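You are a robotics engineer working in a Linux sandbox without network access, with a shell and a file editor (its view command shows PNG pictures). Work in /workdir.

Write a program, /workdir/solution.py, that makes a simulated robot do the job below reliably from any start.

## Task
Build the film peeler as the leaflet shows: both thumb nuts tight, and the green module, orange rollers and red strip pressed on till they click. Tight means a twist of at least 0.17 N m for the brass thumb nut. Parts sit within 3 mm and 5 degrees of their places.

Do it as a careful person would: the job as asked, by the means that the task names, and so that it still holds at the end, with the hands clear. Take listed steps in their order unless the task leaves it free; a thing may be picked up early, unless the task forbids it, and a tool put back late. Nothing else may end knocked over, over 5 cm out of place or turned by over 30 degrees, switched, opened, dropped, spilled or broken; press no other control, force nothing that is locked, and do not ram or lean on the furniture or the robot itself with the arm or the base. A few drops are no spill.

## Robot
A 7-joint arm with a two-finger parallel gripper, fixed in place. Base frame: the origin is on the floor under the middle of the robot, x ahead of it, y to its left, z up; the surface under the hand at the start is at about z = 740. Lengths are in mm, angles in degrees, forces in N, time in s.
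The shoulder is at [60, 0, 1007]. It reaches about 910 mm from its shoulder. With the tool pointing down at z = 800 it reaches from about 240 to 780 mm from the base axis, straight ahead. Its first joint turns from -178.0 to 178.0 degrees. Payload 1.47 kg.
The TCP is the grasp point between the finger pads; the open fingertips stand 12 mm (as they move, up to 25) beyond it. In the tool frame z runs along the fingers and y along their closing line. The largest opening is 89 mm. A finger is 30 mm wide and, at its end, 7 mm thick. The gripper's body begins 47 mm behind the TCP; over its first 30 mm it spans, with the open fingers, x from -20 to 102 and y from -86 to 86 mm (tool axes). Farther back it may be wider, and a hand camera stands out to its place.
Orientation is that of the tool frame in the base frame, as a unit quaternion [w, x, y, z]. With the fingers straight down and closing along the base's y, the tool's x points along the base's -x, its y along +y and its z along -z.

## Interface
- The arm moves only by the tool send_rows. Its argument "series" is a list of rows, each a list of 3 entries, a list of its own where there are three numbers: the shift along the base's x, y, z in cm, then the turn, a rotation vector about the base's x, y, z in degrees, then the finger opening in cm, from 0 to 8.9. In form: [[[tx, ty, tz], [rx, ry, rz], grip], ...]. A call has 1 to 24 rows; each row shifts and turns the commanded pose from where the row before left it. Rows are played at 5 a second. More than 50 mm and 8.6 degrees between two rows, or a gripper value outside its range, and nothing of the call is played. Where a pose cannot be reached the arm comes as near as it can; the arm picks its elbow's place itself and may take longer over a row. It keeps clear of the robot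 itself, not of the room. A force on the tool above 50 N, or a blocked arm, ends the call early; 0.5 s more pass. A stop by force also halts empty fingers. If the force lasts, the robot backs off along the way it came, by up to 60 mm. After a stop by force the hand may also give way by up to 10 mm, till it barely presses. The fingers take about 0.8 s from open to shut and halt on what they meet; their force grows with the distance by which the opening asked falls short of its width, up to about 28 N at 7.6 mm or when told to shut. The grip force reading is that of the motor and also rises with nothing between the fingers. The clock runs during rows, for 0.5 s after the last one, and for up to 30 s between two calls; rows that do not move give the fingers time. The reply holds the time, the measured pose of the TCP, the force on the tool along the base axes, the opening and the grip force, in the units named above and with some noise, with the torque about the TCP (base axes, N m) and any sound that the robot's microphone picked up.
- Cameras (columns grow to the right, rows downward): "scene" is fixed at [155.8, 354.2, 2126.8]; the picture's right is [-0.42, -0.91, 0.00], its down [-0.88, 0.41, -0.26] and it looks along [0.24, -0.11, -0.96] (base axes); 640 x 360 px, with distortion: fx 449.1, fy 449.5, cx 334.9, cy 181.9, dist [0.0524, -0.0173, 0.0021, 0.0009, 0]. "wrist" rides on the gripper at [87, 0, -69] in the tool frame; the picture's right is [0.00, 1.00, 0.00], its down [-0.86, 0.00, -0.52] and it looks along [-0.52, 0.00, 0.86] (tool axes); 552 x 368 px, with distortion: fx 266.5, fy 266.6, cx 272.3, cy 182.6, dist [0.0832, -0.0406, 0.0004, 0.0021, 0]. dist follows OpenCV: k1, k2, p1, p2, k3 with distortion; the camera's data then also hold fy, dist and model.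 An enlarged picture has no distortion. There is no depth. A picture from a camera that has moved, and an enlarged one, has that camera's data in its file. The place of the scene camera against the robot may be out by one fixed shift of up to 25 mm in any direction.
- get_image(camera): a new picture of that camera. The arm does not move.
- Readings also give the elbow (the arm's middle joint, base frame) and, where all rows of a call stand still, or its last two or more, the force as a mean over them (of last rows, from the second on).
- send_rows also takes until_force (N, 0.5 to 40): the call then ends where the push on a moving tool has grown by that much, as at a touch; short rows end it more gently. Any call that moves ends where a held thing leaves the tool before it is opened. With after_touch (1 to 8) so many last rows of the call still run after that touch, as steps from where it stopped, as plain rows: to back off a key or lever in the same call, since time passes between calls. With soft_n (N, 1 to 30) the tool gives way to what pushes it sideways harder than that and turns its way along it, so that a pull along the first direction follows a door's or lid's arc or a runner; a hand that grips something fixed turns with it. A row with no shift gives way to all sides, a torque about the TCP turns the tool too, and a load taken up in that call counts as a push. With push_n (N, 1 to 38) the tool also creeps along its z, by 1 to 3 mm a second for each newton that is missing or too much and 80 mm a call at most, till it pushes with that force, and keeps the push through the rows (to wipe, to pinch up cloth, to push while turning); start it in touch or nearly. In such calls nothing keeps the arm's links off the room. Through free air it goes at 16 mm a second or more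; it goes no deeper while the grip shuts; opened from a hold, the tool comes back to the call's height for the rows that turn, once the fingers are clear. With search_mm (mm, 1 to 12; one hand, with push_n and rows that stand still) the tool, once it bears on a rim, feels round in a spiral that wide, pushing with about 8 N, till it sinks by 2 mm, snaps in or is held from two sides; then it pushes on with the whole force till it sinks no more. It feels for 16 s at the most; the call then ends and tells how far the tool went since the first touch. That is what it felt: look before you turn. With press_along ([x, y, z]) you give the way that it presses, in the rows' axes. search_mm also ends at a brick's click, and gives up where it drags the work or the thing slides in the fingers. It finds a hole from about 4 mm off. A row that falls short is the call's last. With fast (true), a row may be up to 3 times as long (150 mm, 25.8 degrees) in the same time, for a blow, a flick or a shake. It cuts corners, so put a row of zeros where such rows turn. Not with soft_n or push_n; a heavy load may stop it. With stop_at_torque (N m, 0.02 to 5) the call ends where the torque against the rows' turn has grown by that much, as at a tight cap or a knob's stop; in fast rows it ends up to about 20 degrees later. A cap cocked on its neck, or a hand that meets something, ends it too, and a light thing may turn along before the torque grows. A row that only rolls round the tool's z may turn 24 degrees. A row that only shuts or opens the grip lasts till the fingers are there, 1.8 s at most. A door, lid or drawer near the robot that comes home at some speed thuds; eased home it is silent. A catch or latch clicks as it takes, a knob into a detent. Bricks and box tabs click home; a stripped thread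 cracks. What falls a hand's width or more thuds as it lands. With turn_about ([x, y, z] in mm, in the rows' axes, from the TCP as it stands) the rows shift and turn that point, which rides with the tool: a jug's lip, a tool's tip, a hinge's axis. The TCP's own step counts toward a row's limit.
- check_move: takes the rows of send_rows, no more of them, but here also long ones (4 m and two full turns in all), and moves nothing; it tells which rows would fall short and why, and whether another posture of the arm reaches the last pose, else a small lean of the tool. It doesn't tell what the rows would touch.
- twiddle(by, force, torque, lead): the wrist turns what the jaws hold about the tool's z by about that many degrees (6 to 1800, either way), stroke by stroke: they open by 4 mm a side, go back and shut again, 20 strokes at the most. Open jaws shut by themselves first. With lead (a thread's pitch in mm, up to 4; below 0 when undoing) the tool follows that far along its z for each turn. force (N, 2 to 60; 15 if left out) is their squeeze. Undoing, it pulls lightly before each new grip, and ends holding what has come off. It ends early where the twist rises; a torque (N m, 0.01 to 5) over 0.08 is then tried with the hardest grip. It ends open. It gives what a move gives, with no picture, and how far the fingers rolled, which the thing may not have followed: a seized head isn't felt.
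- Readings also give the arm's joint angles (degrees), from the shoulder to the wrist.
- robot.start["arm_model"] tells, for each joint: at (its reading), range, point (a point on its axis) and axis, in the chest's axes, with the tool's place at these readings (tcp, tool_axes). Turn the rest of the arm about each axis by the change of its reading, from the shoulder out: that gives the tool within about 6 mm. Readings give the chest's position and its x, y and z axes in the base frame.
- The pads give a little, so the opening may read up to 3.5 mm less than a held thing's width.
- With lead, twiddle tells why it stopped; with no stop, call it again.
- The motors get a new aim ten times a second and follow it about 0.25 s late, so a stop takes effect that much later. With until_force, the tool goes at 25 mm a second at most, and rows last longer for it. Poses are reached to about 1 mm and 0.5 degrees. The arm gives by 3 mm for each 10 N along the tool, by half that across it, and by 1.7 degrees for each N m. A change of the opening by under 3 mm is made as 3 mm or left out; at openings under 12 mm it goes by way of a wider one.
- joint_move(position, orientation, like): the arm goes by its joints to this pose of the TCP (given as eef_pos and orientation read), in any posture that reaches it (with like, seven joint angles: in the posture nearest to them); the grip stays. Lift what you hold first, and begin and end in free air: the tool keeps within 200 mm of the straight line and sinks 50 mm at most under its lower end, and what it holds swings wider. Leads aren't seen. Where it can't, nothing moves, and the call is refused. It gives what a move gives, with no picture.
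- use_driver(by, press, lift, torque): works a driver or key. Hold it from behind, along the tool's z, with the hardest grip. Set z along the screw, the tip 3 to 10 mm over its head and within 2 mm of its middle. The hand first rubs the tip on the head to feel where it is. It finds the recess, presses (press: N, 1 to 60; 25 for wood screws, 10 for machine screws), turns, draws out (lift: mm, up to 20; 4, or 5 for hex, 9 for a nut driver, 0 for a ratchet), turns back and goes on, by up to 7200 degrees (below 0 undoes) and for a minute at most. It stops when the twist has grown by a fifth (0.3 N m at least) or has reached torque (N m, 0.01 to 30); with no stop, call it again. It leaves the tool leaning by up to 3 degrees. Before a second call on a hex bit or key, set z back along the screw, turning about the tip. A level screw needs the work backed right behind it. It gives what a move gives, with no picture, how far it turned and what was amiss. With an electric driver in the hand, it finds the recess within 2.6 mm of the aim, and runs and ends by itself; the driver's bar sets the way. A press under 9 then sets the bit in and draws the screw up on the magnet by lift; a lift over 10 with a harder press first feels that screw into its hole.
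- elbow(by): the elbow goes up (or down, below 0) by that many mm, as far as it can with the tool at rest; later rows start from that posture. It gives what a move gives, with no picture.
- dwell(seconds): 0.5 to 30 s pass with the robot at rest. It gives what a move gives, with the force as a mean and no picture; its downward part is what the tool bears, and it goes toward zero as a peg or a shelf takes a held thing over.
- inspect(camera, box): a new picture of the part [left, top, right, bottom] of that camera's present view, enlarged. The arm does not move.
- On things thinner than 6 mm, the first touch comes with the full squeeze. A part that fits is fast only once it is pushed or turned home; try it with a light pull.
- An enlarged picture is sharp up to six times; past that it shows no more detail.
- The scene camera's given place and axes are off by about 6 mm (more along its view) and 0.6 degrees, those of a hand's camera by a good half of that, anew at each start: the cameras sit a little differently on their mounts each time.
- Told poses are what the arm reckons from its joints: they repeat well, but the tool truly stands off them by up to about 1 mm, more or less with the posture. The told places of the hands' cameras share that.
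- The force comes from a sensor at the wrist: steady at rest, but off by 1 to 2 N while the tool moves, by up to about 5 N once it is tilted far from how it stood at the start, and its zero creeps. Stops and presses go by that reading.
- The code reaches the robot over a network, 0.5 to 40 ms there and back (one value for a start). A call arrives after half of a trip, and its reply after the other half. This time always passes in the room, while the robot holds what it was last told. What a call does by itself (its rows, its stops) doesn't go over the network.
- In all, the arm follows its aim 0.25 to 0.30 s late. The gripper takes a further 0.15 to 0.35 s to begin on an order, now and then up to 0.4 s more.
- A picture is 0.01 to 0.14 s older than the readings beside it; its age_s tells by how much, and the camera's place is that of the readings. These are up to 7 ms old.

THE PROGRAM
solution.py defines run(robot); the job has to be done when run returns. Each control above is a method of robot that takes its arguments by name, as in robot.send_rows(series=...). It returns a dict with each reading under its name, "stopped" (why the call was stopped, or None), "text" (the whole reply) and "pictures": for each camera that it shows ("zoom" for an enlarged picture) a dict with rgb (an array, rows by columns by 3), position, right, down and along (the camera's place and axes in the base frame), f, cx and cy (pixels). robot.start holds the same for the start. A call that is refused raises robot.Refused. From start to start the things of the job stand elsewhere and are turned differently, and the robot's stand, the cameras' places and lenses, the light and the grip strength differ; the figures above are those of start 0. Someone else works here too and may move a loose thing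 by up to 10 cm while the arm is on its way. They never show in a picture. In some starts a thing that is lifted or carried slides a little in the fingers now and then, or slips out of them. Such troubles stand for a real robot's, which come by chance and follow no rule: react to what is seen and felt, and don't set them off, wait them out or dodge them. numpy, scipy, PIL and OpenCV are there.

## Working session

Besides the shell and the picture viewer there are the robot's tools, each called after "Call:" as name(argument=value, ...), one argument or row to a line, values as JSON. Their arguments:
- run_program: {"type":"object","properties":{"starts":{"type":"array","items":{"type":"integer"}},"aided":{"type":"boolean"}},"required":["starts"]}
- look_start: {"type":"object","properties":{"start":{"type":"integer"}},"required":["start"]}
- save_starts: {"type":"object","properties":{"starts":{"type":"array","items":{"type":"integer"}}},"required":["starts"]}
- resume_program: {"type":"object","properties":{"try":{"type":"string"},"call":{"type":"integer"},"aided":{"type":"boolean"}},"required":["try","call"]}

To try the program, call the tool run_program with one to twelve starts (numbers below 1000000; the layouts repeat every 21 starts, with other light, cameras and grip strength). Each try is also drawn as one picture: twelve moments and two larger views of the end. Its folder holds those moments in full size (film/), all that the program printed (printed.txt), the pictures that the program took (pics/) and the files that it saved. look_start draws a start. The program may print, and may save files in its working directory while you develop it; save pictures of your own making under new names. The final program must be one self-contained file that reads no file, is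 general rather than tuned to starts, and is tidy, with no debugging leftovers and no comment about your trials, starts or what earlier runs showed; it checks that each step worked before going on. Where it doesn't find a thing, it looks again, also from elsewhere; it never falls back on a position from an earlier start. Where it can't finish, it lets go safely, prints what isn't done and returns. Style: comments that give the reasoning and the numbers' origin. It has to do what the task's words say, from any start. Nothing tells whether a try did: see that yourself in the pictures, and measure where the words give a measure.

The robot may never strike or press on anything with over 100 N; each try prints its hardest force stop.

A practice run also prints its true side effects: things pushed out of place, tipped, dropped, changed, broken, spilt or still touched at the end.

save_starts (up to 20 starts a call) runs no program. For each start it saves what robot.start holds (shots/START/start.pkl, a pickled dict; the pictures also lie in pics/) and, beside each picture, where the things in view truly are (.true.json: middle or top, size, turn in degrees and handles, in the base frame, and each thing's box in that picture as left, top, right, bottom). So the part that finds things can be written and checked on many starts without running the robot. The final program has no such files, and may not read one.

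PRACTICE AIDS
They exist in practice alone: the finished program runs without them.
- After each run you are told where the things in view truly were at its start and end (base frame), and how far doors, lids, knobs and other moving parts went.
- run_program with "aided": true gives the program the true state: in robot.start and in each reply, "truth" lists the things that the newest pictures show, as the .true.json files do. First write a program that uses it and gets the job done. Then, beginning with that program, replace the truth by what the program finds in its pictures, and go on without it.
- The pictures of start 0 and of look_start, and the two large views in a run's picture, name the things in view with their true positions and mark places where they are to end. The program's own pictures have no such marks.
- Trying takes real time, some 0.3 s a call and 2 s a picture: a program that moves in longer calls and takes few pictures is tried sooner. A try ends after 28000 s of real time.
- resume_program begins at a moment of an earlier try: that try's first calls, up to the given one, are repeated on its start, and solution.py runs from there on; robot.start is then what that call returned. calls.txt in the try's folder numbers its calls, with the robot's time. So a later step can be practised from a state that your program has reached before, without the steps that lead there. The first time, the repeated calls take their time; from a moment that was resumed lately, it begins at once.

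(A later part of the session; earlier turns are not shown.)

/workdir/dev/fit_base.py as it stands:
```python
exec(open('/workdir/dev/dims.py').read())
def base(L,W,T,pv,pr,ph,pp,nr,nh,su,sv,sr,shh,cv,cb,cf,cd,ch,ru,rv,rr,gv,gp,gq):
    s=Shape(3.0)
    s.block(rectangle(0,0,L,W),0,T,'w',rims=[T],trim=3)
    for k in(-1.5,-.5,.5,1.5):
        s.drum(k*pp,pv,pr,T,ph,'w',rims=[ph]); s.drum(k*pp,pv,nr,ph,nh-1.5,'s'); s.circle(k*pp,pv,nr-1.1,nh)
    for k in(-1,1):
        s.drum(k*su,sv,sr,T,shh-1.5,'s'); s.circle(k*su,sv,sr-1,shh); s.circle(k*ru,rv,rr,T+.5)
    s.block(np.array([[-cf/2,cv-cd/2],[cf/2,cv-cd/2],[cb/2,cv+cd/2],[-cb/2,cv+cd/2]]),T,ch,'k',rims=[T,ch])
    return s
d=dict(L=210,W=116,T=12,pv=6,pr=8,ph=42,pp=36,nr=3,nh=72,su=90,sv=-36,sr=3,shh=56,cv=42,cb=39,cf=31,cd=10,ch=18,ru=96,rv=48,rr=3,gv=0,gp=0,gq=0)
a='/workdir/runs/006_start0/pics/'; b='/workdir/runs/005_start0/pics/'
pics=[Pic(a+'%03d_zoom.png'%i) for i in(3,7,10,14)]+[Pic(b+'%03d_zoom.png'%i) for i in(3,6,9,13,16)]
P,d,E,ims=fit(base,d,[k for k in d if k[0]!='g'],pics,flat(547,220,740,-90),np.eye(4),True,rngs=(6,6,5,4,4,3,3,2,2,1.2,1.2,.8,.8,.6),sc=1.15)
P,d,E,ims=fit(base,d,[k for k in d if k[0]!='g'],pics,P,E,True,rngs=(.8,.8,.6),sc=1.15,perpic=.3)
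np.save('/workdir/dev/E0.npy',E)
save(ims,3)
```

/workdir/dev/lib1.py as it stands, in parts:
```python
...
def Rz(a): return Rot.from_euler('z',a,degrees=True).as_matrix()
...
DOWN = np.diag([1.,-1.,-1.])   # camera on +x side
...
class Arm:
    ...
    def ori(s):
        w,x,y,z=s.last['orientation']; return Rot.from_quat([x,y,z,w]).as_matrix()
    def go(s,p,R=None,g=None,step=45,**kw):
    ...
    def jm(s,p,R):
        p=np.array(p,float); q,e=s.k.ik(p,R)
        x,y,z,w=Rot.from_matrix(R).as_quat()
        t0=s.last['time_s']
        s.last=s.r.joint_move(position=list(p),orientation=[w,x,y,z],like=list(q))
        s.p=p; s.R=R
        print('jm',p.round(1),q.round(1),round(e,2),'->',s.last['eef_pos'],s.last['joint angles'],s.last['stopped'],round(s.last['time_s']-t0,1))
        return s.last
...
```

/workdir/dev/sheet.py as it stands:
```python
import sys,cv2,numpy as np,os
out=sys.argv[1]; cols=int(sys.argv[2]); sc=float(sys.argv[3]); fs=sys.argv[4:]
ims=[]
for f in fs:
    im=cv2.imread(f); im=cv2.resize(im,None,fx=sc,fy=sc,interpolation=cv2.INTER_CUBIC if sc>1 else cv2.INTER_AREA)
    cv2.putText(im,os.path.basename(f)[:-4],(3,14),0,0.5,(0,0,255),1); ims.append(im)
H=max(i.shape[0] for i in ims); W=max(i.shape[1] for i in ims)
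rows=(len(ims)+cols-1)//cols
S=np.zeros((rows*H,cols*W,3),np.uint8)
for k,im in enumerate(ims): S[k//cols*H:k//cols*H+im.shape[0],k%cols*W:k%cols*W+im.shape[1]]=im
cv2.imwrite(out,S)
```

View /workdir/pics/s.png

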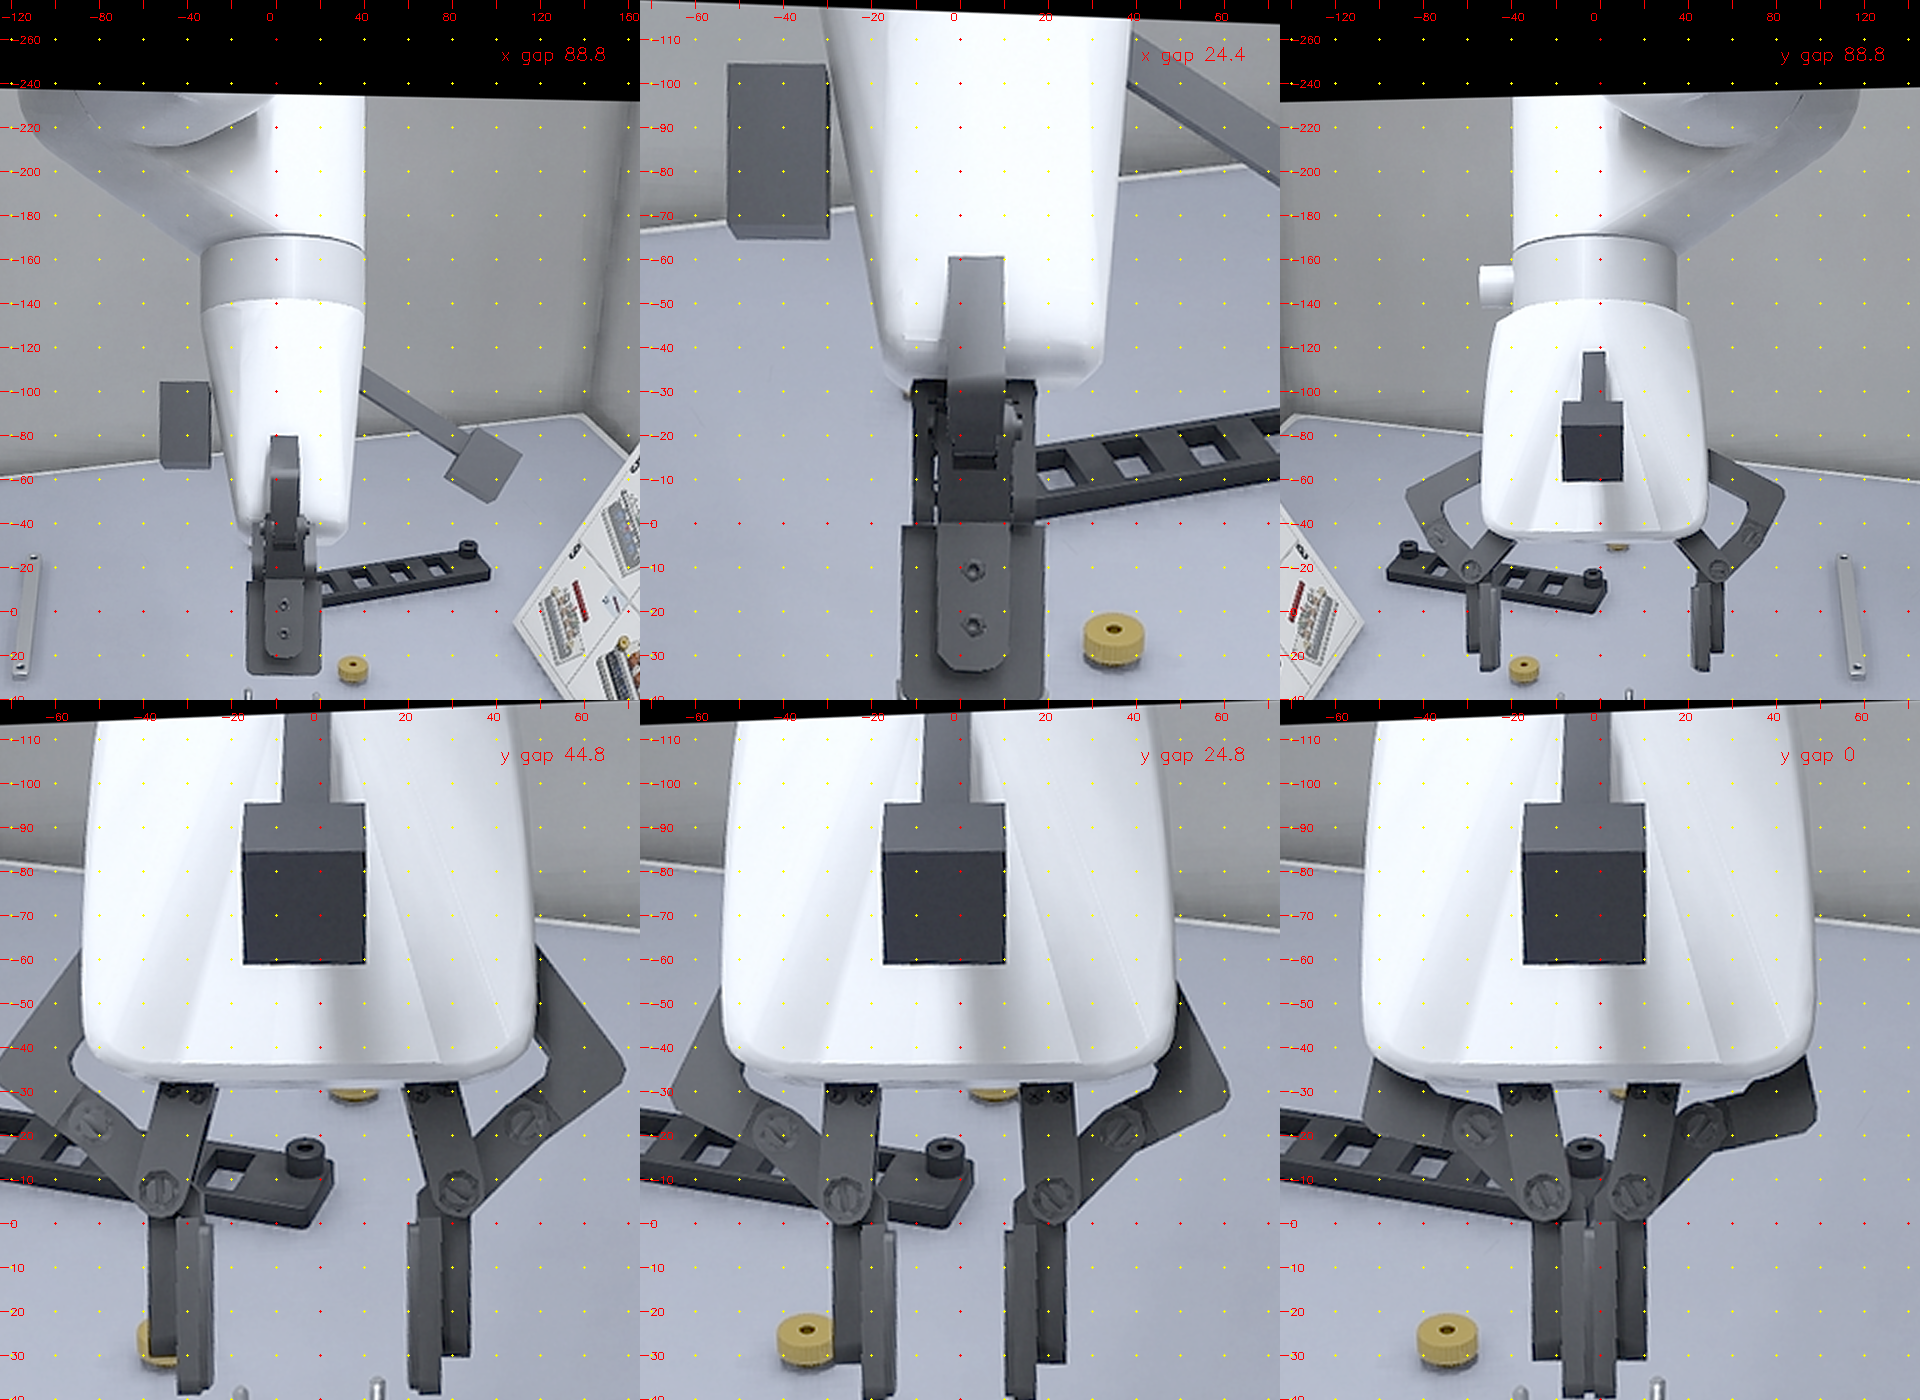

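```bash
cd /workdir
cat dev/lib1.py > solution.py; cat >> solution.py <<'E'
def run(robot):
    a=Arm(robot)
    a.jm([520,100,860],DOWN); r=robot.dwell(seconds=.5)
    print(r['text'])
    def show(tag):
        r=a.last; print(tag,'cmd',(a.p-P0).round(2),'err',(np.array(r['eef_pos'])-a.p).round(2),Rot.from_matrix(a.ori()@a.R.T).as_rotvec(degrees=True).round(2),r['time_s'],r['force'])
    P0=a.p.copy(); show('jm')
    a.go(a.p,g=30); show('grip')
    for d in ([.2,0,0],)*6+([.5,0,0],)*3+([-.5,0,0],)*4+([0,.5,0],)*4+([0,-1,0],)*3+([0,0,-20],[.3,0,-5],[.3,0,-5],[0,.3,-5],[0,.3,-5],[0,0,35],[0,0,-10],[30,0,0],[0,0,-10],[0,30,0],[0,0,-10],[-30,-30,0],[0,0,-10]):
        a.go(a.p+d); show(str(d))
    a.last=robot.dwell(seconds=2); show('dwell')
    for k in range(4):
        a.go(a.p,Rz(.2)@a.R); show('yaw.2')
    a.last=robot.send_rows(series=[[[0,0,0],[0,0,0],3.0]]*5); show('still')
    a.go(a.p+[0,0,10],until_force=5); show('uf')
    a.go(a.p+[0,0,-10],until_force=5); show('uf')
    print(a.last['text']); print({k:v for k,v in a.last.items() if k not in('text','pictures')}, a.last['pictures'].keys())
E
```

```text
(no output)
```

Call:
run_program(
  starts=[0],
)

```text
start 0: the program ran to its end; ended at 40 s after 44 calls; force stops 0; side effects: none; picture: runs/010_start0/film.png
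truly, at the start (base frame, mm): servo frame middle [422.0, 535.0, 752.0], turned -129.0 degrees; clamp bar middle [629.0, 497.0, 744.0], turned -74.0 degrees; blue servo middle [720.0, 229.0, 757.0], turned -69.0 degrees; black pinch roller middle [707.0, 61.0, 750.0], turned 150.0 degrees; blue servo middle [712.0, -44.0, 757.0], turned 73.0 degrees; black pinch roller middle [539.0, 45.0, 750.0], turned -130.0 degrees; blue servo middle [346.0, 89.0, 757.0], turned 51.0 degrees; black pinch roller middle [380.0, 213.0, 750.0], turned 133.0 degrees; blue servo middle [668.0, -2.0, 757.0], turned -103.0 degrees; black pinch roller middle [703.0, 110.0, 750.0], turned -103.0 degrees; brass thumb nut middle [685.0, 345.0, 747.0], turned 33.0 degrees; brass thumb nut middle [726.0, 461.0, 747.0], turned 7.0 degrees; orange drive roller middle [697.0, -146.0, 750.0], turned -162.0 degrees; orange drive roller middle [620.0, 55.0, 750.0], turned -133.0 degrees; orange drive roller middle [495.0, -87.0, 750.0], turned 37.0 degrees; orange drive roller middle [307.0, -81.0, 750.0], turned -50.0 degrees
truly, at the end (base frame, mm): servo frame middle [422.0, 535.0, 752.0], turned -129.0 degrees; clamp bar middle [629.0, 497.0, 744.0], turned -74.0 degrees; blue servo middle [720.0, 229.0, 757.0], turned -69.0 degrees; black pinch roller middle [707.0, 61.0, 750.0], turned 150.0 degrees; blue servo middle [712.0, -44.0, 757.0], turned 73.0 degrees; black pinch roller middle [539.0, 45.0, 750.0], turned -130.0 degrees; blue servo middle [346.0, 89.0, 757.0], turned 51.0 degrees; black pinch roller middle [380.0, 213.0, 750.0], turned 133.0 degrees; black pinch roller middle [703.0, 110.0, 750.0], turned -103.0 degrees; brass thumb nut middle [685.0, 345.0, 747.0], turned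 33.0 degrees; brass thumb nut middle [726.0, 461.0, 747.0], turned 7.0 degrees; orange drive roller middle [697.0, -146.0, 750.0], turned -162.0 degrees; orange drive roller middle [620.0, 55.0, 750.0], turned -133.0 degrees; orange drive roller middle [495.0, -87.0, 750.0], turned 37.0 degrees; orange drive roller middle [307.0, -81.0, 750.0], turned -50.0 degrees; red keeper strip middle [636.0, 227.0, 745.0], turned -88.0 degrees
 -40. ] err [-0.   0.   0.6] [ 0.   -0.11 -0.11] 25.3 [0.1, 0.1, -0.2]
[0, 0, 35] cmd [ 1.3 -0.4 -5. ] err [-0.6 -0.2  0. ] [ 0.   -0.23  0.  ] 26.1 [0.0, -0.2, -0.4]
[0, 0, -10] cmd [  1.3  -0.4 -15. ] err [0.1 0.2 0.2] [ 0.   -0.11 -0.11] 26.8 [-0.1, 0.4, -0.2]
[30, 0, 0] cmd [ 31.3  -0.4 -15. ] err [ 0.1 -0.1 -0.3] [ 0.    0.   -0.11] 27.6 [0.1, 0.0, -0.1]
[0, 0, -10] cmd [ 31.3  -0.4 -25. ] err [ 0.3  0.3 -0.1] [ 0.   -0.11  0.  ] 28.3 [0.2, 0.2, 0.0]
[0, 30, 0] cmd [ 31.3  29.6 -25. ] err [-0.  -0.1 -0.1] [-0.11 -0.11 -0.11] 29.1 [0.1, 0.3, -0.1]
[0, 0, -10] cmd [ 31.3  29.6 -35. ] err [ 0.4 -0.2  0. ] [ 0.   -0.11 -0.11] 29.8 [0.1, -0.1, -0.2]
[-30, -30, 0] cmd [  1.3  -0.4 -35. ] err [-0.1 -0.2 -0.1] [ 0.   -0.23 -0.11] 30.7 [0.1, 0.0, -0.2]
[0, 0, -10] cmd [  1.3  -0.4 -45. ] err [ 0.4 -0.2  0.4] [ 0.   -0.11 -0.11] 31.5 [0.0, 0.0, -0.1]
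dwell cmd [  1.3  -0.4 -45. ] err [ 0.3 -0.2  0.5] [ 0.   -0.11 -0.11] 34.0 [-0.2, 0.0, -0.1]
yaw.2 cmd [  1.3  -0.4 -45. ] err [ 0.3 -0.2  0.5] [ 0.   -0.11 -0.31] 34.7 [-0.1, 0.0, -0.1]
yaw.2 cmd [  1.3  -0.4 -45. ] err [ 0.3 -0.2  0.5] [ 0.   -0.11 -0.06] 35.5 [-0.2, 0.2, -0.1]
yaw.2 cmd [  1.3  -0.4 -45. ] err [ 0.3 -0.2  0.5] [ 0.   -0.11 -0.26] 36.2 [0.0, 0.0, 0.0]
yaw.2 cmd [  1.3  -0.4 -45. ] err [ 0.3 -0.2  0.5] [ 0.   -0.11  0.23] 37.0 [-0.1, -0.1, -0.1]
still cmd [  1.3  -0.4 -45. ] err [ 0.3 -0.2  0.5] [ 0.   -0.11  0.12] 38.5 [-0.1, 0.0, 0.0]
uf cmd [  1.3  -0.4 -35. ] err [ 0.2 -0.1  0.5] [ 0.   -0.11  0.12] 39.5 [-0.3, 0.1, -0.2]
uf cmd [  1.3  -0.4 -45. ] err [ 0.3 -0.1  0.1] [ 0.   -0.11  0.12] 40.4 [-0.1, 0.1, -0.1]
time_s: 40.4
eef_pos: [521.6, 99.5, 815.1]
orientation: [0.0, 1.0, 0.008, 0.001]
force: [-0.1, 0.1, -0.1]
ft_torque: [-0.01, -0.03, 0.0]
finger_gap: 29.5
grip_force: 0.1
joint angles: [14.0, 13.6, -1.9, 127.4, 0.7, 38.9, 10.8]
elbow: [177.1, 27.1, 1279.0]
joints allow a turn about the tool's z of: [170.0, -230.0]
chest position: [-0.2, 0.1, 1006.7]
chest axes: [[1.0, 0.0, 0.0], [0.0, 1.0, 0.0], [0.0, 0.0, 1.0]]
{'stopped': None, 'time_s': 40.4, 'eef_pos': [521.6, 99.5, 815.1], 'orientation': [0.0, 1.0, 0.008, 0.001], 'force': [-0.1, 0.1, -0.1], 'ft_torque': [-0.01, -0.03, 0.0], 'finger_gap': 29.5, 'grip_force': 0.1, 'joint angles': [14.0, 13.6, -1.9, 127.4, 0.7, 38.9, 10.8], 'elbow': [177.1, 27.1, 1279.0], "joints allow a turn about the tool's z of": [170.0, -230.0], 'chest position': [-0.2, 0.1, 1006.7], 'chest axes': [[1.0, 0.0, 0.0], [0.0, 1.0, 0.0], [0.0, 0.0, 1.0]]} dict_keys([])
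```

```bash
cd /workdir; sed -n 13,42p runs/010_start0/printed.txt
```

```text
chest axes: [[1.0, 0.0, 0.0], [0.0, 1.0, 0.0], [0.0, 0.0, 1.0]]
jm cmd [0. 0. 0.] err [ 0.2  0.3 -0.5] [ 0.   -0.11 -0.23] 3.7 [0.1, 0.1, 0.0]
grip cmd [0. 0. 0.] err [ 0.1  0.4 -0.3] [ 0.   -0.11 -0.11] 6.5 [0.1, 0.1, 0.0]
[0.2, 0, 0] cmd [0.2 0.  0. ] err [-0.1  0.4 -0.3] [ 0.   -0.11 -0.11] 7.2 [0.0, 0.0, 0.0]
[0.2, 0, 0] cmd [0.4 0.  0. ] err [-0.3  0.4 -0.3] [ 0.   -0.11 -0.11] 8.0 [0.0, 0.1, 0.1]
[0.2, 0, 0] cmd [0.6 0.  0. ] err [-0.5  0.4 -0.3] [ 0.   -0.11 -0.11] 8.8 [0.2, 0.1, 0.0]
[0.2, 0, 0] cmd [0.8 0.  0. ] err [-0.7  0.4 -0.3] [ 0.   -0.11 -0.11] 9.5 [0.1, 0.1, 0.1]
[0.2, 0, 0] cmd [1. 0. 0.] err [ 0.1 -0.3 -0.5] [ 0.   -0.11 -0.11] 10.2 [0.0, 0.1, 0.0]
[0.2, 0, 0] cmd [1.2 0.  0. ] err [-0.1 -0.2 -0.4] [ 0.   -0.11 -0.11] 11.0 [0.0, 0.1, 0.1]
[0.5, 0, 0] cmd [1.7 0.  0. ] err [-0.6 -0.2 -0.5] [ 0.   -0.11 -0.11] 11.8 [-0.1, 0.0, 0.1]
[0.5, 0, 0] cmd [2.2 0.  0. ] err [-0.  -0.5 -0.5] [ 0.   -0.11 -0.11] 12.5 [0.0, 0.0, 0.0]
[0.5, 0, 0] cmd [2.7 0.  0. ] err [-0.   0.6 -0.5] [ 0.   -0.11  0.  ] 13.3 [-0.1, -0.2, 0.0]
[-0.5, 0, 0] cmd [2.2 0.  0. ] err [ 0.5  0.5 -0.6] [ 0.   -0.11 -0.11] 14.0 [-0.2, 0.0, -0.2]
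[-0.5, 0, 0] cmd [1.7 0.  0. ] err [ 0.6 -0.5 -0.5] [ 0.   -0.11 -0.11] 14.8 [-0.1, 0.0, -0.1]
[-0.5, 0, 0] cmd [1.2 0.  0. ] err [-0.   0.1 -0.5] [ 0.   -0.11  0.  ] 15.5 [-0.1, 0.1, -0.3]
[-0.5, 0, 0] cmd [0.7 0.  0. ] err [ 0.5  0.  -0.6] [ 0.   -0.11 -0.11] 16.3 [0.0, -0.1, -0.1]
[0, 0.5, 0] cmd [0.7 0.5 0. ] err [-0.5 -0.3 -0.2] [ 0.   -0.11  0.  ] 17.0 [0.1, -0.1, -0.2]
[0, 0.5, 0] cmd [0.7 1.  0. ] err [-0.3  0.2 -0.6] [ 0.   -0.11  0.  ] 17.8 [0.0, -0.1, -0.2]
[0, 0.5, 0] cmd [0.7 1.5 0. ] err [-0.2 -0.4 -0.5] [ 0.   -0.11 -0.11] 18.5 [0.0, 0.0, -0.3]
[0, 0.5, 0] cmd [0.7 2.  0. ] err [ 0.4  0.4 -0.3] [ 0.   -0.11  0.  ] 19.3 [0.2, 0.2, 0.1]
[0, -1, 0] cmd [0.7 1.  0. ] err [-0.1  0.3 -0.6] [ 0.   -0.11 -0.11] 20.0 [-0.1, 0.2, -0.1]
[0, -1, 0] cmd [0.7 0.  0. ] err [ 0.3 -0.2 -0.6] [ 0.   -0.11 -0.11] 20.8 [-0.1, 0.2, -0.2]
[0, -1, 0] cmd [ 0.7 -1.   0. ] err [-0.  -0.1 -0.5] [ 0.   -0.11 -0.11] 21.5 [-0.2, 0.3, -0.2]
[0, 0, -20] cmd [  0.7  -1.  -20. ] err [-0.3 -0.3 -0.2] [ 0.   -0.11 -0.11] 22.3 [-0.1, 0.0, 0.1]
[0.3, 0, -5] cmd [  1.  -1. -25.] err [-0.2  0.5 -0.4] [ 0.   -0.11  0.  ] 23.0 [0.0, 0.1, -0.3]
[0.3, 0, -5] cmd [  1.3  -1.  -30. ] err [ 0.1 -0.5  0.5] [ 0.   -0.11 -0.11] 23.8 [-0.1, 0.0, 0.0]
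[0, 0.3, -5] cmd [  1.3  -0.7 -35. ] err [-0.4  0.  -0.1] [ 0.   -0.11  0.  ] 24.6 [0.0, 0.1, -0.2]
[0, 0.3, -5] cmd [  1.3  -0.4 -40. ] err [-0.   0.   0.6] [ 0.   -0.11 -0.11] 25.3 [0.1, 0.1, -0.2]
[0, 0, 35] cmd [ 1.3 -0.4 -5. ] err [-0.6 -0.2  0. ] [ 0.   -0.23  0.  ] 26.1 [0.0, -0.2, -0.4]
[0, 0, -10] cmd [  1.3  -0.4 -15. ] err [0.1 0.2 0.2] [ 0.   -0.11 -0.11] 26.8 [-0.1, 0.4, -0.2]
```

```bash
cd /workdir; cat dev/fit_base3.py dev/fit_parts.py dev/fit_parts2.py dev/vis0.py; ls runs/005_start0/pics runs/006_start0/pics runs/007_start0/pics | grep png | tr '\n' ' '
```

```text
exec(open('/workdir/dev/fit_base.py').read().split("pics=")[0])
import glob
d.update({'L': 211.5, 'W': 117.5, 'T': 13.8, 'pv': 5.57, 'pr': 7.53, 'ph': 42.8, 'pp': 36.7, 'nr': 2.91, 'nh': 71.6, 'su': 90, 'sv': -37, 'sr': 2.95, 'shh': 58.6, 'cv': 43, 'cb': 39.3, 'cf': 32.02, 'cd': 9.19, 'ch': 21.7, 'ru': 96.2, 'rv': 49.1, 'rr': 2.87})
fs=[a+'%03d_zoom.png'%i for i in(3,7,10,14)]+[b+'%03d_zoom.png'%i for i in(3,6,9,13,16)]+sorted(glob.glob('/workdir/runs/007_start0/pics/*zoom.png'))[:10]
for k in (0.995,1,1.005,1.01):
    pics=[Pic(f) for f in fs]
    for p in pics: p.f=p.f*k
    print(k)
    P,dd,E,ims=fit(base,d,[k for k in d if k[0]!='g' and k not in('su','T')],pics,flat(546.8,220.5,740,-90),np.load('/workdir/dev/E0.npy'),True,freeP=(0,1,2,5),rngs=(1.5,1.2,.8,.6,.6),sc=1.15)
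# raw against zoom
for fz in fs[9:16]:
    z=Pic(fz); fw=sorted(g for g in glob.glob(fz[:-12]+'*wrist.png') if g<fz)[-1]; w=Pic(fw)
    H,W=z.rgb.shape[:2]; u,v=np.meshgrid(np.arange(W),np.arange(H)); r=np.c_[(u.ravel()-z.c[0])/z.f[0],(v.ravel()-z.c[1])/z.f[1],np.ones(u.size)]
    m=w.pix(r@z.told[:3,:3].T@w.told[:3,:3]).reshape(H,W,2).astype(np.float32)
    A=cv2.remap(w.rgb[...,1].astype(np.float32),m[...,0],m[...,1],cv2.INTER_CUBIC); B=cv2.GaussianBlur(z.rgb[...,1].astype(np.float32),(0,0),1)
    _,M=cv2.findTransformECC(A,B,np.eye(2,3,dtype=np.float32),cv2.MOTION_AFFINE)
    print(round(z.f[0]/w.f[0],2),(M@[W/2,H/2,1]-[W/2,H/2]).round(2),M[0,0].round(4),M[1,1].round(4))
exec(open('/workdir/dev/dims.py').read())
E=np.load('/workdir/dev/E0.npy')
a='/workdir/runs/006_start0/pics/%03d_zoom.png'; b='/workdir/runs/005_start0/pics/%03d_zoom.png'
ims=[]
def go(name,make,d,free,pics,P,**k):
    print(name); 
    P,d,_,im=fit(make,d,free,[Pic(p) for p in pics],P,E,rngs=k.pop('rngs',(3.6,2,2,1.5,1,1,.7,.5,.5)),sc=.9,perpic=1,**k); ims.extend(im)
def frame(L,W,T,pw,pd,pv,pp,bv,br,bh,hr,bu):
    s=Shape(2.5); s.rim(rectangle(0,0,L,W),T,4); s.rim(rectangle(0,0,L,W),0,4)
    s.block(rectangle(0,(pv+pd/2+W/2)/2,L,W/2-pv-pd/2),0,T,'k'); s.block(rectangle(0,(pv-pd/2-W/2)/2,L,W/2+pv-pd/2),0,T,'k')
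    xs=[-L/2]+[k*pp+e*pw/2 for k in(-1.5,-.5,.5,1.5) for e in(-1,1)]+[L/2]
    for x0,x1 in zip(xs[::2],xs[1::2]): s.block(rectangle((x0+x1)/2,0,x1-x0,W),0,T,'k')
    for k in(-1.5,-.5,.5,1.5):
        s.rim(rectangle(k*pp,pv,pw,pd),T,2); s.rim(rectangle(k*pp,pv,pw,pd),0,2)
    for k in(-1,1): s.drum(k*bu,bv,br,T,bh,'k',rims=[bh]); s.circle(k*bu,bv,hr,bh)
    return s
d=dict(L=202,W=44,T=12,pw=19,pd=33,pv=-1.5,pp=36.67,bv=-11,br=9,bh=24,hr=3.6,bu=90)
go('frame',frame,d,[k for k in d],[b%26,b%30,a%17],flat(422,535,740,-129))
def bar(L,W,T,hu,hr):
    s=Shape(2.5); s.block(rectangle(0,0,L,W),0,T,'s',rims=[0,T],trim=3)
    for k in(-1,1): s.circle(k*hu,0,hr,T)
    return s
d=dict(L=198,W=14,T=8,hu=90,hr=3.6); go('bar',bar,d,['L','W','hu','hr'],[a%20],flat(629,497,740,-74))
def nut(r,h,hr):
    s=Shape(); s.drum(0,0,r,0,h,'y',rims=[0,h]); s.circle(0,0,hr,h); return s
d=dict(r=12.2,h=14,hr=3); go('nut',nut,d,['r','hr'],[a%27],flat(685,345,740),freeP=(0,1))
def strip(L,W):
    s=Shape(2.5); s.block(rectangle(0,0,L,W),0,10,'s',rims=[0,10],trim=3); return s
go('strip',strip,dict(L=132,W=14),['L','W'],[a%30],flat(636,227,740,-88))
def pinch(r,h,r2,h2,r3,H,hr):
    s=Shape(); s.drum(0,0,r,1,h,'k',rims=[1,h]); s.circle(0,0,r2,h2); s.drum(0,0,r3,h2,H,'w',rims=[H]); s.circle(0,0,hr,21); return s
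d=dict(r=13,h=11,r2=10,h2=12,r3=7.5,H=20.5,hr=3.3); go('pinch',pinch,d,list(d),[a%33,a%37],flat(539,45,740),freeP=(0,1))
def drive(r,h,r3,H,r4):
    s=Shape(); s.drum(0,0,r,0,h,'k',rims=[0,h]); s.drum(0,0,r3,h,H,'w',rims=[H]); return s
d=dict(r=10.2,h=12,r3=7,H=20,r4=6); go('drive',drive,d,list(d)[:-1],[a%40,a%44],flat(495,-87,740),freeP=(0,1))
def servo(W,L,H,sv,r,h,r2,h2,kb):
    s=Shape(); s.block(rectangle(0,0,W,L),0,H,'b',rims=[0,kb,H],uprights=True); s.drum(0,sv,r,H,h,'b',rims=[h]); s.drum(0,sv,r2,h,h2,'b',rims=[h2]); return s
d=dict(W=18,L=32,H=24,sv=8,r=6.5,h=27,r2=2.9,h2=34,kb=4); go('servo',servo,d,list(d),[a%48,a%51],flat(346,89,740,51))
def module(L,W,H,bl,bw,yu,yr,yh,wu,wr,wh,cu,cl,cw,ch):
    s=Shape(); s.block(rectangle(0,0,bl,bw),0,H-1.5,'k',rims=[0],uprights=True); s.block(rectangle(0,0,L,W),H-1.5,H,'g',rims=[H])
    s.drum(yu,0,yr,H,yh,'y',rims=[yh]); s.drum(wu,0,wr,H,wh,'w',rims=[wh]); s.block(rectangle(cu,0,cl,cw),H,ch,'k',rims=[ch]); return s
d=dict(L=48,W=23,H=13,bl=47,bw=22,yu=14,yr=5.7,yh=16,wu=-14,wr=3.8,wh=18,cu=-1,cl=12,cw=10,ch=14.5); go('module',module,d,list(d),[b%20,b%23,a%55,a%58],flat(416,305,740,131))
save(ims,4)
exec(open('/workdir/dev/dims.py').read())
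E=nudge(np.array([.18,.57,-2.36,-.14,.428,-.48]))
a='/workdir/runs/006_start0/pics/%03d_zoom.png'; b='/workdir/runs/005_start0/pics/%03d_zoom.png'
ims=[]
def go(name,make,d,free,pics,P,**k):
    print(name); 
    P,d,_,im=fit(make,d,free,[Pic(p) for p in pics],P,E,rngs=k.pop('rngs',(3.6,2,2,1.5,1,1,.7,.5,.5)),sc=.9,perpic=1,**k); ims.extend(im)
def frame(L,W,T,pw,pd,pv,pp,bv,br,bh,hr,bu):
    s=Shape(2.5); s.rim(rectangle(0,0,L,W),T,4); s.rim(rectangle(0,0,L,W),0,4)
    s.block(rectangle(0,(pv+pd/2+W/2)/2,L,W/2-pv-pd/2),0,T,'k'); s.block(rectangle(0,(pv-pd/2-W/2)/2,L,W/2+pv-pd/2),0,T,'k')
    xs=[-L/2]+[k*pp+e*pw/2 for k in(-1.5,-.5,.5,1.5) for e in(-1,1)]+[L/2]
    for x0,x1 in zip(xs[::2],xs[1::2]): s.block(rectangle((x0+x1)/2,0,x1-x0,W),0,T,'k')
    for k in(-1.5,-.5,.5,1.5):
        s.rim(rectangle(k*pp,pv,pw,pd),T,2); s.rim(rectangle(k*pp,pv,pw,pd),0,2)
    for k in(-1,1): s.drum(k*bu,bv,br,T,bh,'k',rims=[bh]); s.circle(k*bu,bv,hr,bh)
    return s
d=dict(L=202,W=44,T=12,pw=19,pd=33,pv=-1.5,pp=36.67,bv=-11,br=9,bh=24,hr=3.6,bu=90)
go('frame',frame,d,[k for k in d if k!='bu'],[b%26,b%30,a%17],flat(422,535,740,-129),freeP=(0,1,2,5))
def bar(L,W,T,hu,hr):
    s=Shape(2.5); s.block(rectangle(0,0,L,W),0,T,'s',rims=[0,T],trim=3)
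    for k in(-1,1): s.circle(k*hu,0,hr,T)
    return s
d=dict(L=198,W=14,T=8,hu=90,hr=3.6); go('bar',bar,d,['L','W','hr'],[a%20],flat(629,497,740,-74),freeP=(0,1,2,5))
def nut(r,h,hr):
    s=Shape(); s.drum(0,0,r,0,h,'y',rims=[0,h]); s.circle(0,0,hr,h); return s
d=dict(r=12.2,h=14,hr=3); go('nut',nut,d,['r','hr'],[a%27],flat(685,345,740),freeP=(0,1))
def strip(L,W):
    s=Shape(2.5); s.block(rectangle(0,0,L,W),0,10,'s',rims=[0,10],trim=3); return s
go('strip',strip,dict(L=132,W=14),['L','W'],[a%30],flat(636,227,740,-88))
def pinch(r,h,r2,h2,r3,H,hr):
    s=Shape(); s.drum(0,0,r,1,h,'k',rims=[1,h]); s.circle(0,0,r2,h2); s.drum(0,0,r3,h2,H,'w',rims=[H]); s.circle(0,0,hr,21); return s
d=dict(r=13,h=11,r2=10,h2=12,r3=7.5,H=20.5,hr=3.3); d['H']=20;d['r3']=7.2;go('pinch',pinch,d,list(d),[a%33,a%37],flat(539.3,45.4,739.5),freeP=(0,1,2),rngs=(.8,.8,.6,.6,.5))
def drive(r,h,r3,H,r4):
    s=Shape(); s.drum(0,0,r,0,h,'k',rims=[0,h]); s.drum(0,0,r3,h,H,'w',rims=[H]); return s
d=dict(r=10.2,h=12,r3=7,H=20,r4=6); go('drive',drive,d,list(d)[:-1],[a%40,a%44],flat(494.8,-87.1,739.5),freeP=(0,1,2),rngs=(.8,.8,.6,.6,.5))
def servo(W,L,H,sv,r,h,r2,h2,kb):
    s=Shape(); s.block(rectangle(0,0,W,L),0,H,'b',rims=[0,kb,H],uprights=True); s.drum(0,sv,r,H,h,'b',rims=[h]); s.drum(0,sv,r2,h,h2,'b',rims=[h2]); return s
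d=dict(W=18,L=32,H=24,sv=8,r=6.5,h=27,r2=2.9,h2=34,kb=4); go('servo',servo,d,list(d),[a%48,a%51],flat(346,89,740,51),freeP=(0,1,2,5))
def module(L,W,H,bl,bw,yu,yr,yh,wu,wr,wh,cu,cl,cw,ch):
    s=Shape(); s.block(rectangle(0,0,bl,bw),0,H-1.5,'k',rims=[0],uprights=True); s.block(rectangle(0,0,L,W),H-1.5,H,'g',rims=[H])
    s.drum(yu,0,yr,H,yh,'y',rims=[yh]); s.drum(wu,0,wr,H,wh,'w',rims=[wh]); s.block(rectangle(cu,0,cl,cw),H,ch,'k',rims=[ch]); return s
d=dict(L=49.5,W=23.7,H=13.5,bl=49.3,bw=21.6,yu=15,yr=6,yh=17.3,wu=-17,wr=3.8,wh=18.5,cu=-2.5,cl=13,cw=10,ch=15); go('module',module,d,list(d),[b%20,b%23,a%55,a%58],flat(416,306.3,739.7,131),freeP=(0,1,2,5),rngs=(1,1,1,.7,.5,.5))
save(ims,4)
"dev helpers: load pictures, triangulate, rectify"
import json,cv2,numpy as np
from scipy.optimize import least_squares
def load(f):
    d=json.load(open(f[:-4]+'.json')); d={k:(np.array(v) if isinstance(v,list) else v) for k,v in d.items()}
    d['rgb']=cv2.imread(f)[...,::-1].copy(); return d
def proj(p,P):
    d=np.asarray(P,float)-p['position']; z=d@p['along']
    return np.stack([p['cx']+p['f']*(d@p['right'])/z,p['cy']+p['f']*(d@p['down'])/z],-1)
def ray(p,u,v):
    return p['along']+p['right']*(u-p['cx'])/p['f']+p['down']*(v-p['cy'])/p['f']
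def onz(p,u,v,z):
    r=ray(p,u,v); return p['position']+r*(z-p['position'][2])/r[2]
000_scene.png 000_wrist.png 002_wrist.png 003_zoom.png 005_wrist.png 006_zoom.png 008_wrist.png 009_zoom.png 012_wrist.png 013_zoom.png 015_wrist.png 016_zoom.png 019_wrist.png 020_zoom.png 022_wrist.png 023_zoom.png 025_wrist.png 026_zoom.png 029_wrist.png 030_zoom.png 032_wrist.png 000_scene.png 000_wrist.png 002_wrist.png 003_zoom.png 006_wrist.png 007_zoom.png 009_wrist.png 010_zoom.png 013_wrist.png 014_zoom.png 016_wrist.png 017_zoom.png 019_wrist.png 020_zoom.png 023_wrist.png 024_zoom.png 026_wrist.png 027_zoom.png 029_wrist.png 030_zoom.png 032_wrist.png 033_zoom.png 036_wrist.png 037_zoom.png 039_wrist.png 040_zoom.png 043_wrist.png 044_zoom.png 047_wrist.png 048_zoom.png 050_wrist.png 051_zoom.png 054_wrist.png 055_zoom.png 057_wrist.png 058_zoom.png 000_scene.png 000_wrist.png 003_wrist.png 004_zoom.png 008_wrist.png 009_zoom.png 012_wrist.png 013_zoom.png 017_wrist.png 018_zoom.png 021_wrist.png 022_zoom.png 026_wrist.png 027_zoom.png 031_wrist.png 032_zoom.png 035_wrist.png 036_zoom.png 040_wrist.png 041_zoom.png 043_wrist.png 044_zoom.png 048_wrist.png 049_zoom.png 055_wrist.png 056_zoom.png 060_wrist.png 061_zoom.png 066_wrist.png 067_zoom.png 
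```

View /workdir/start0/pics/000_scene.png

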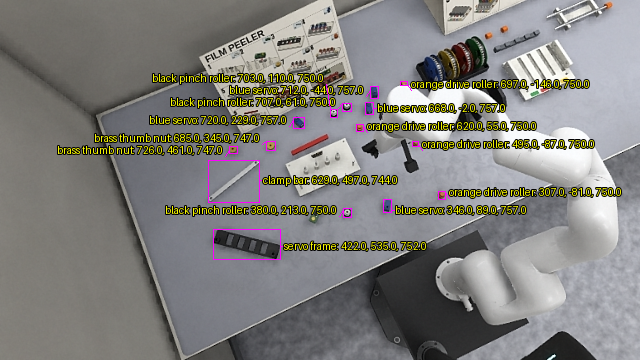

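```bash
cd /workdir; a=runs/006_start0/pics; python3 dev/sheet.py pics/s.png 4 0.8 $a/007_zoom.png $a/017_zoom.png $a/020_zoom.png $a/027_zoom.png $a/030_zoom.png $a/033_zoom.png $a/040_zoom.png $a/048_zoom.png $a/055_zoom.png runs/007_start0/pics/056_zoom.png runs/007_start0/pics/060_wrist.png runs/007_start0/pics/003_wrist.png; cat dev/fit_base.py | head -30
```

```text
exec(open('/workdir/dev/dims.py').read())
def base(L,W,T,pv,pr,ph,pp,nr,nh,su,sv,sr,shh,cv,cb,cf,cd,ch,ru,rv,rr,gv,gp,gq):
    s=Shape(3.0)
    s.block(rectangle(0,0,L,W),0,T,'w',rims=[T],trim=3)
    for k in(-1.5,-.5,.5,1.5):
        s.drum(k*pp,pv,pr,T,ph,'w',rims=[ph]); s.drum(k*pp,pv,nr,ph,nh-1.5,'s'); s.circle(k*pp,pv,nr-1.1,nh)
    for k in(-1,1):
        s.drum(k*su,sv,sr,T,shh-1.5,'s'); s.circle(k*su,sv,sr-1,shh); s.circle(k*ru,rv,rr,T+.5)
    s.block(np.array([[-cf/2,cv-cd/2],[cf/2,cv-cd/2],[cb/2,cv+cd/2],[-cb/2,cv+cd/2]]),T,ch,'k',rims=[T,ch])
    return s
d=dict(L=210,W=116,T=12,pv=6,pr=8,ph=42,pp=36,nr=3,nh=72,su=90,sv=-36,sr=3,shh=56,cv=42,cb=39,cf=31,cd=10,ch=18,ru=96,rv=48,rr=3,gv=0,gp=0,gq=0)
a='/workdir/runs/006_start0/pics/'; b='/workdir/runs/005_start0/pics/'
pics=[Pic(a+'%03d_zoom.png'%i) for i in(3,7,10,14)]+[Pic(b+'%03d_zoom.png'%i) for i in(3,6,9,13,16)]
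P,d,E,ims=fit(base,d,[k for k in d if k[0]!='g'],pics,flat(547,220,740,-90),np.eye(4),True,rngs=(6,6,5,4,4,3,3,2,2,1.2,1.2,.8,.8,.6),sc=1.15)
P,d,E,ims=fit(base,d,[k for k in d if k[0]!='g'],pics,P,E,True,rngs=(.8,.8,.6),sc=1.15,perpic=.3)
np.save('/workdir/dev/E0.npy',E)
save(ims,3)
```

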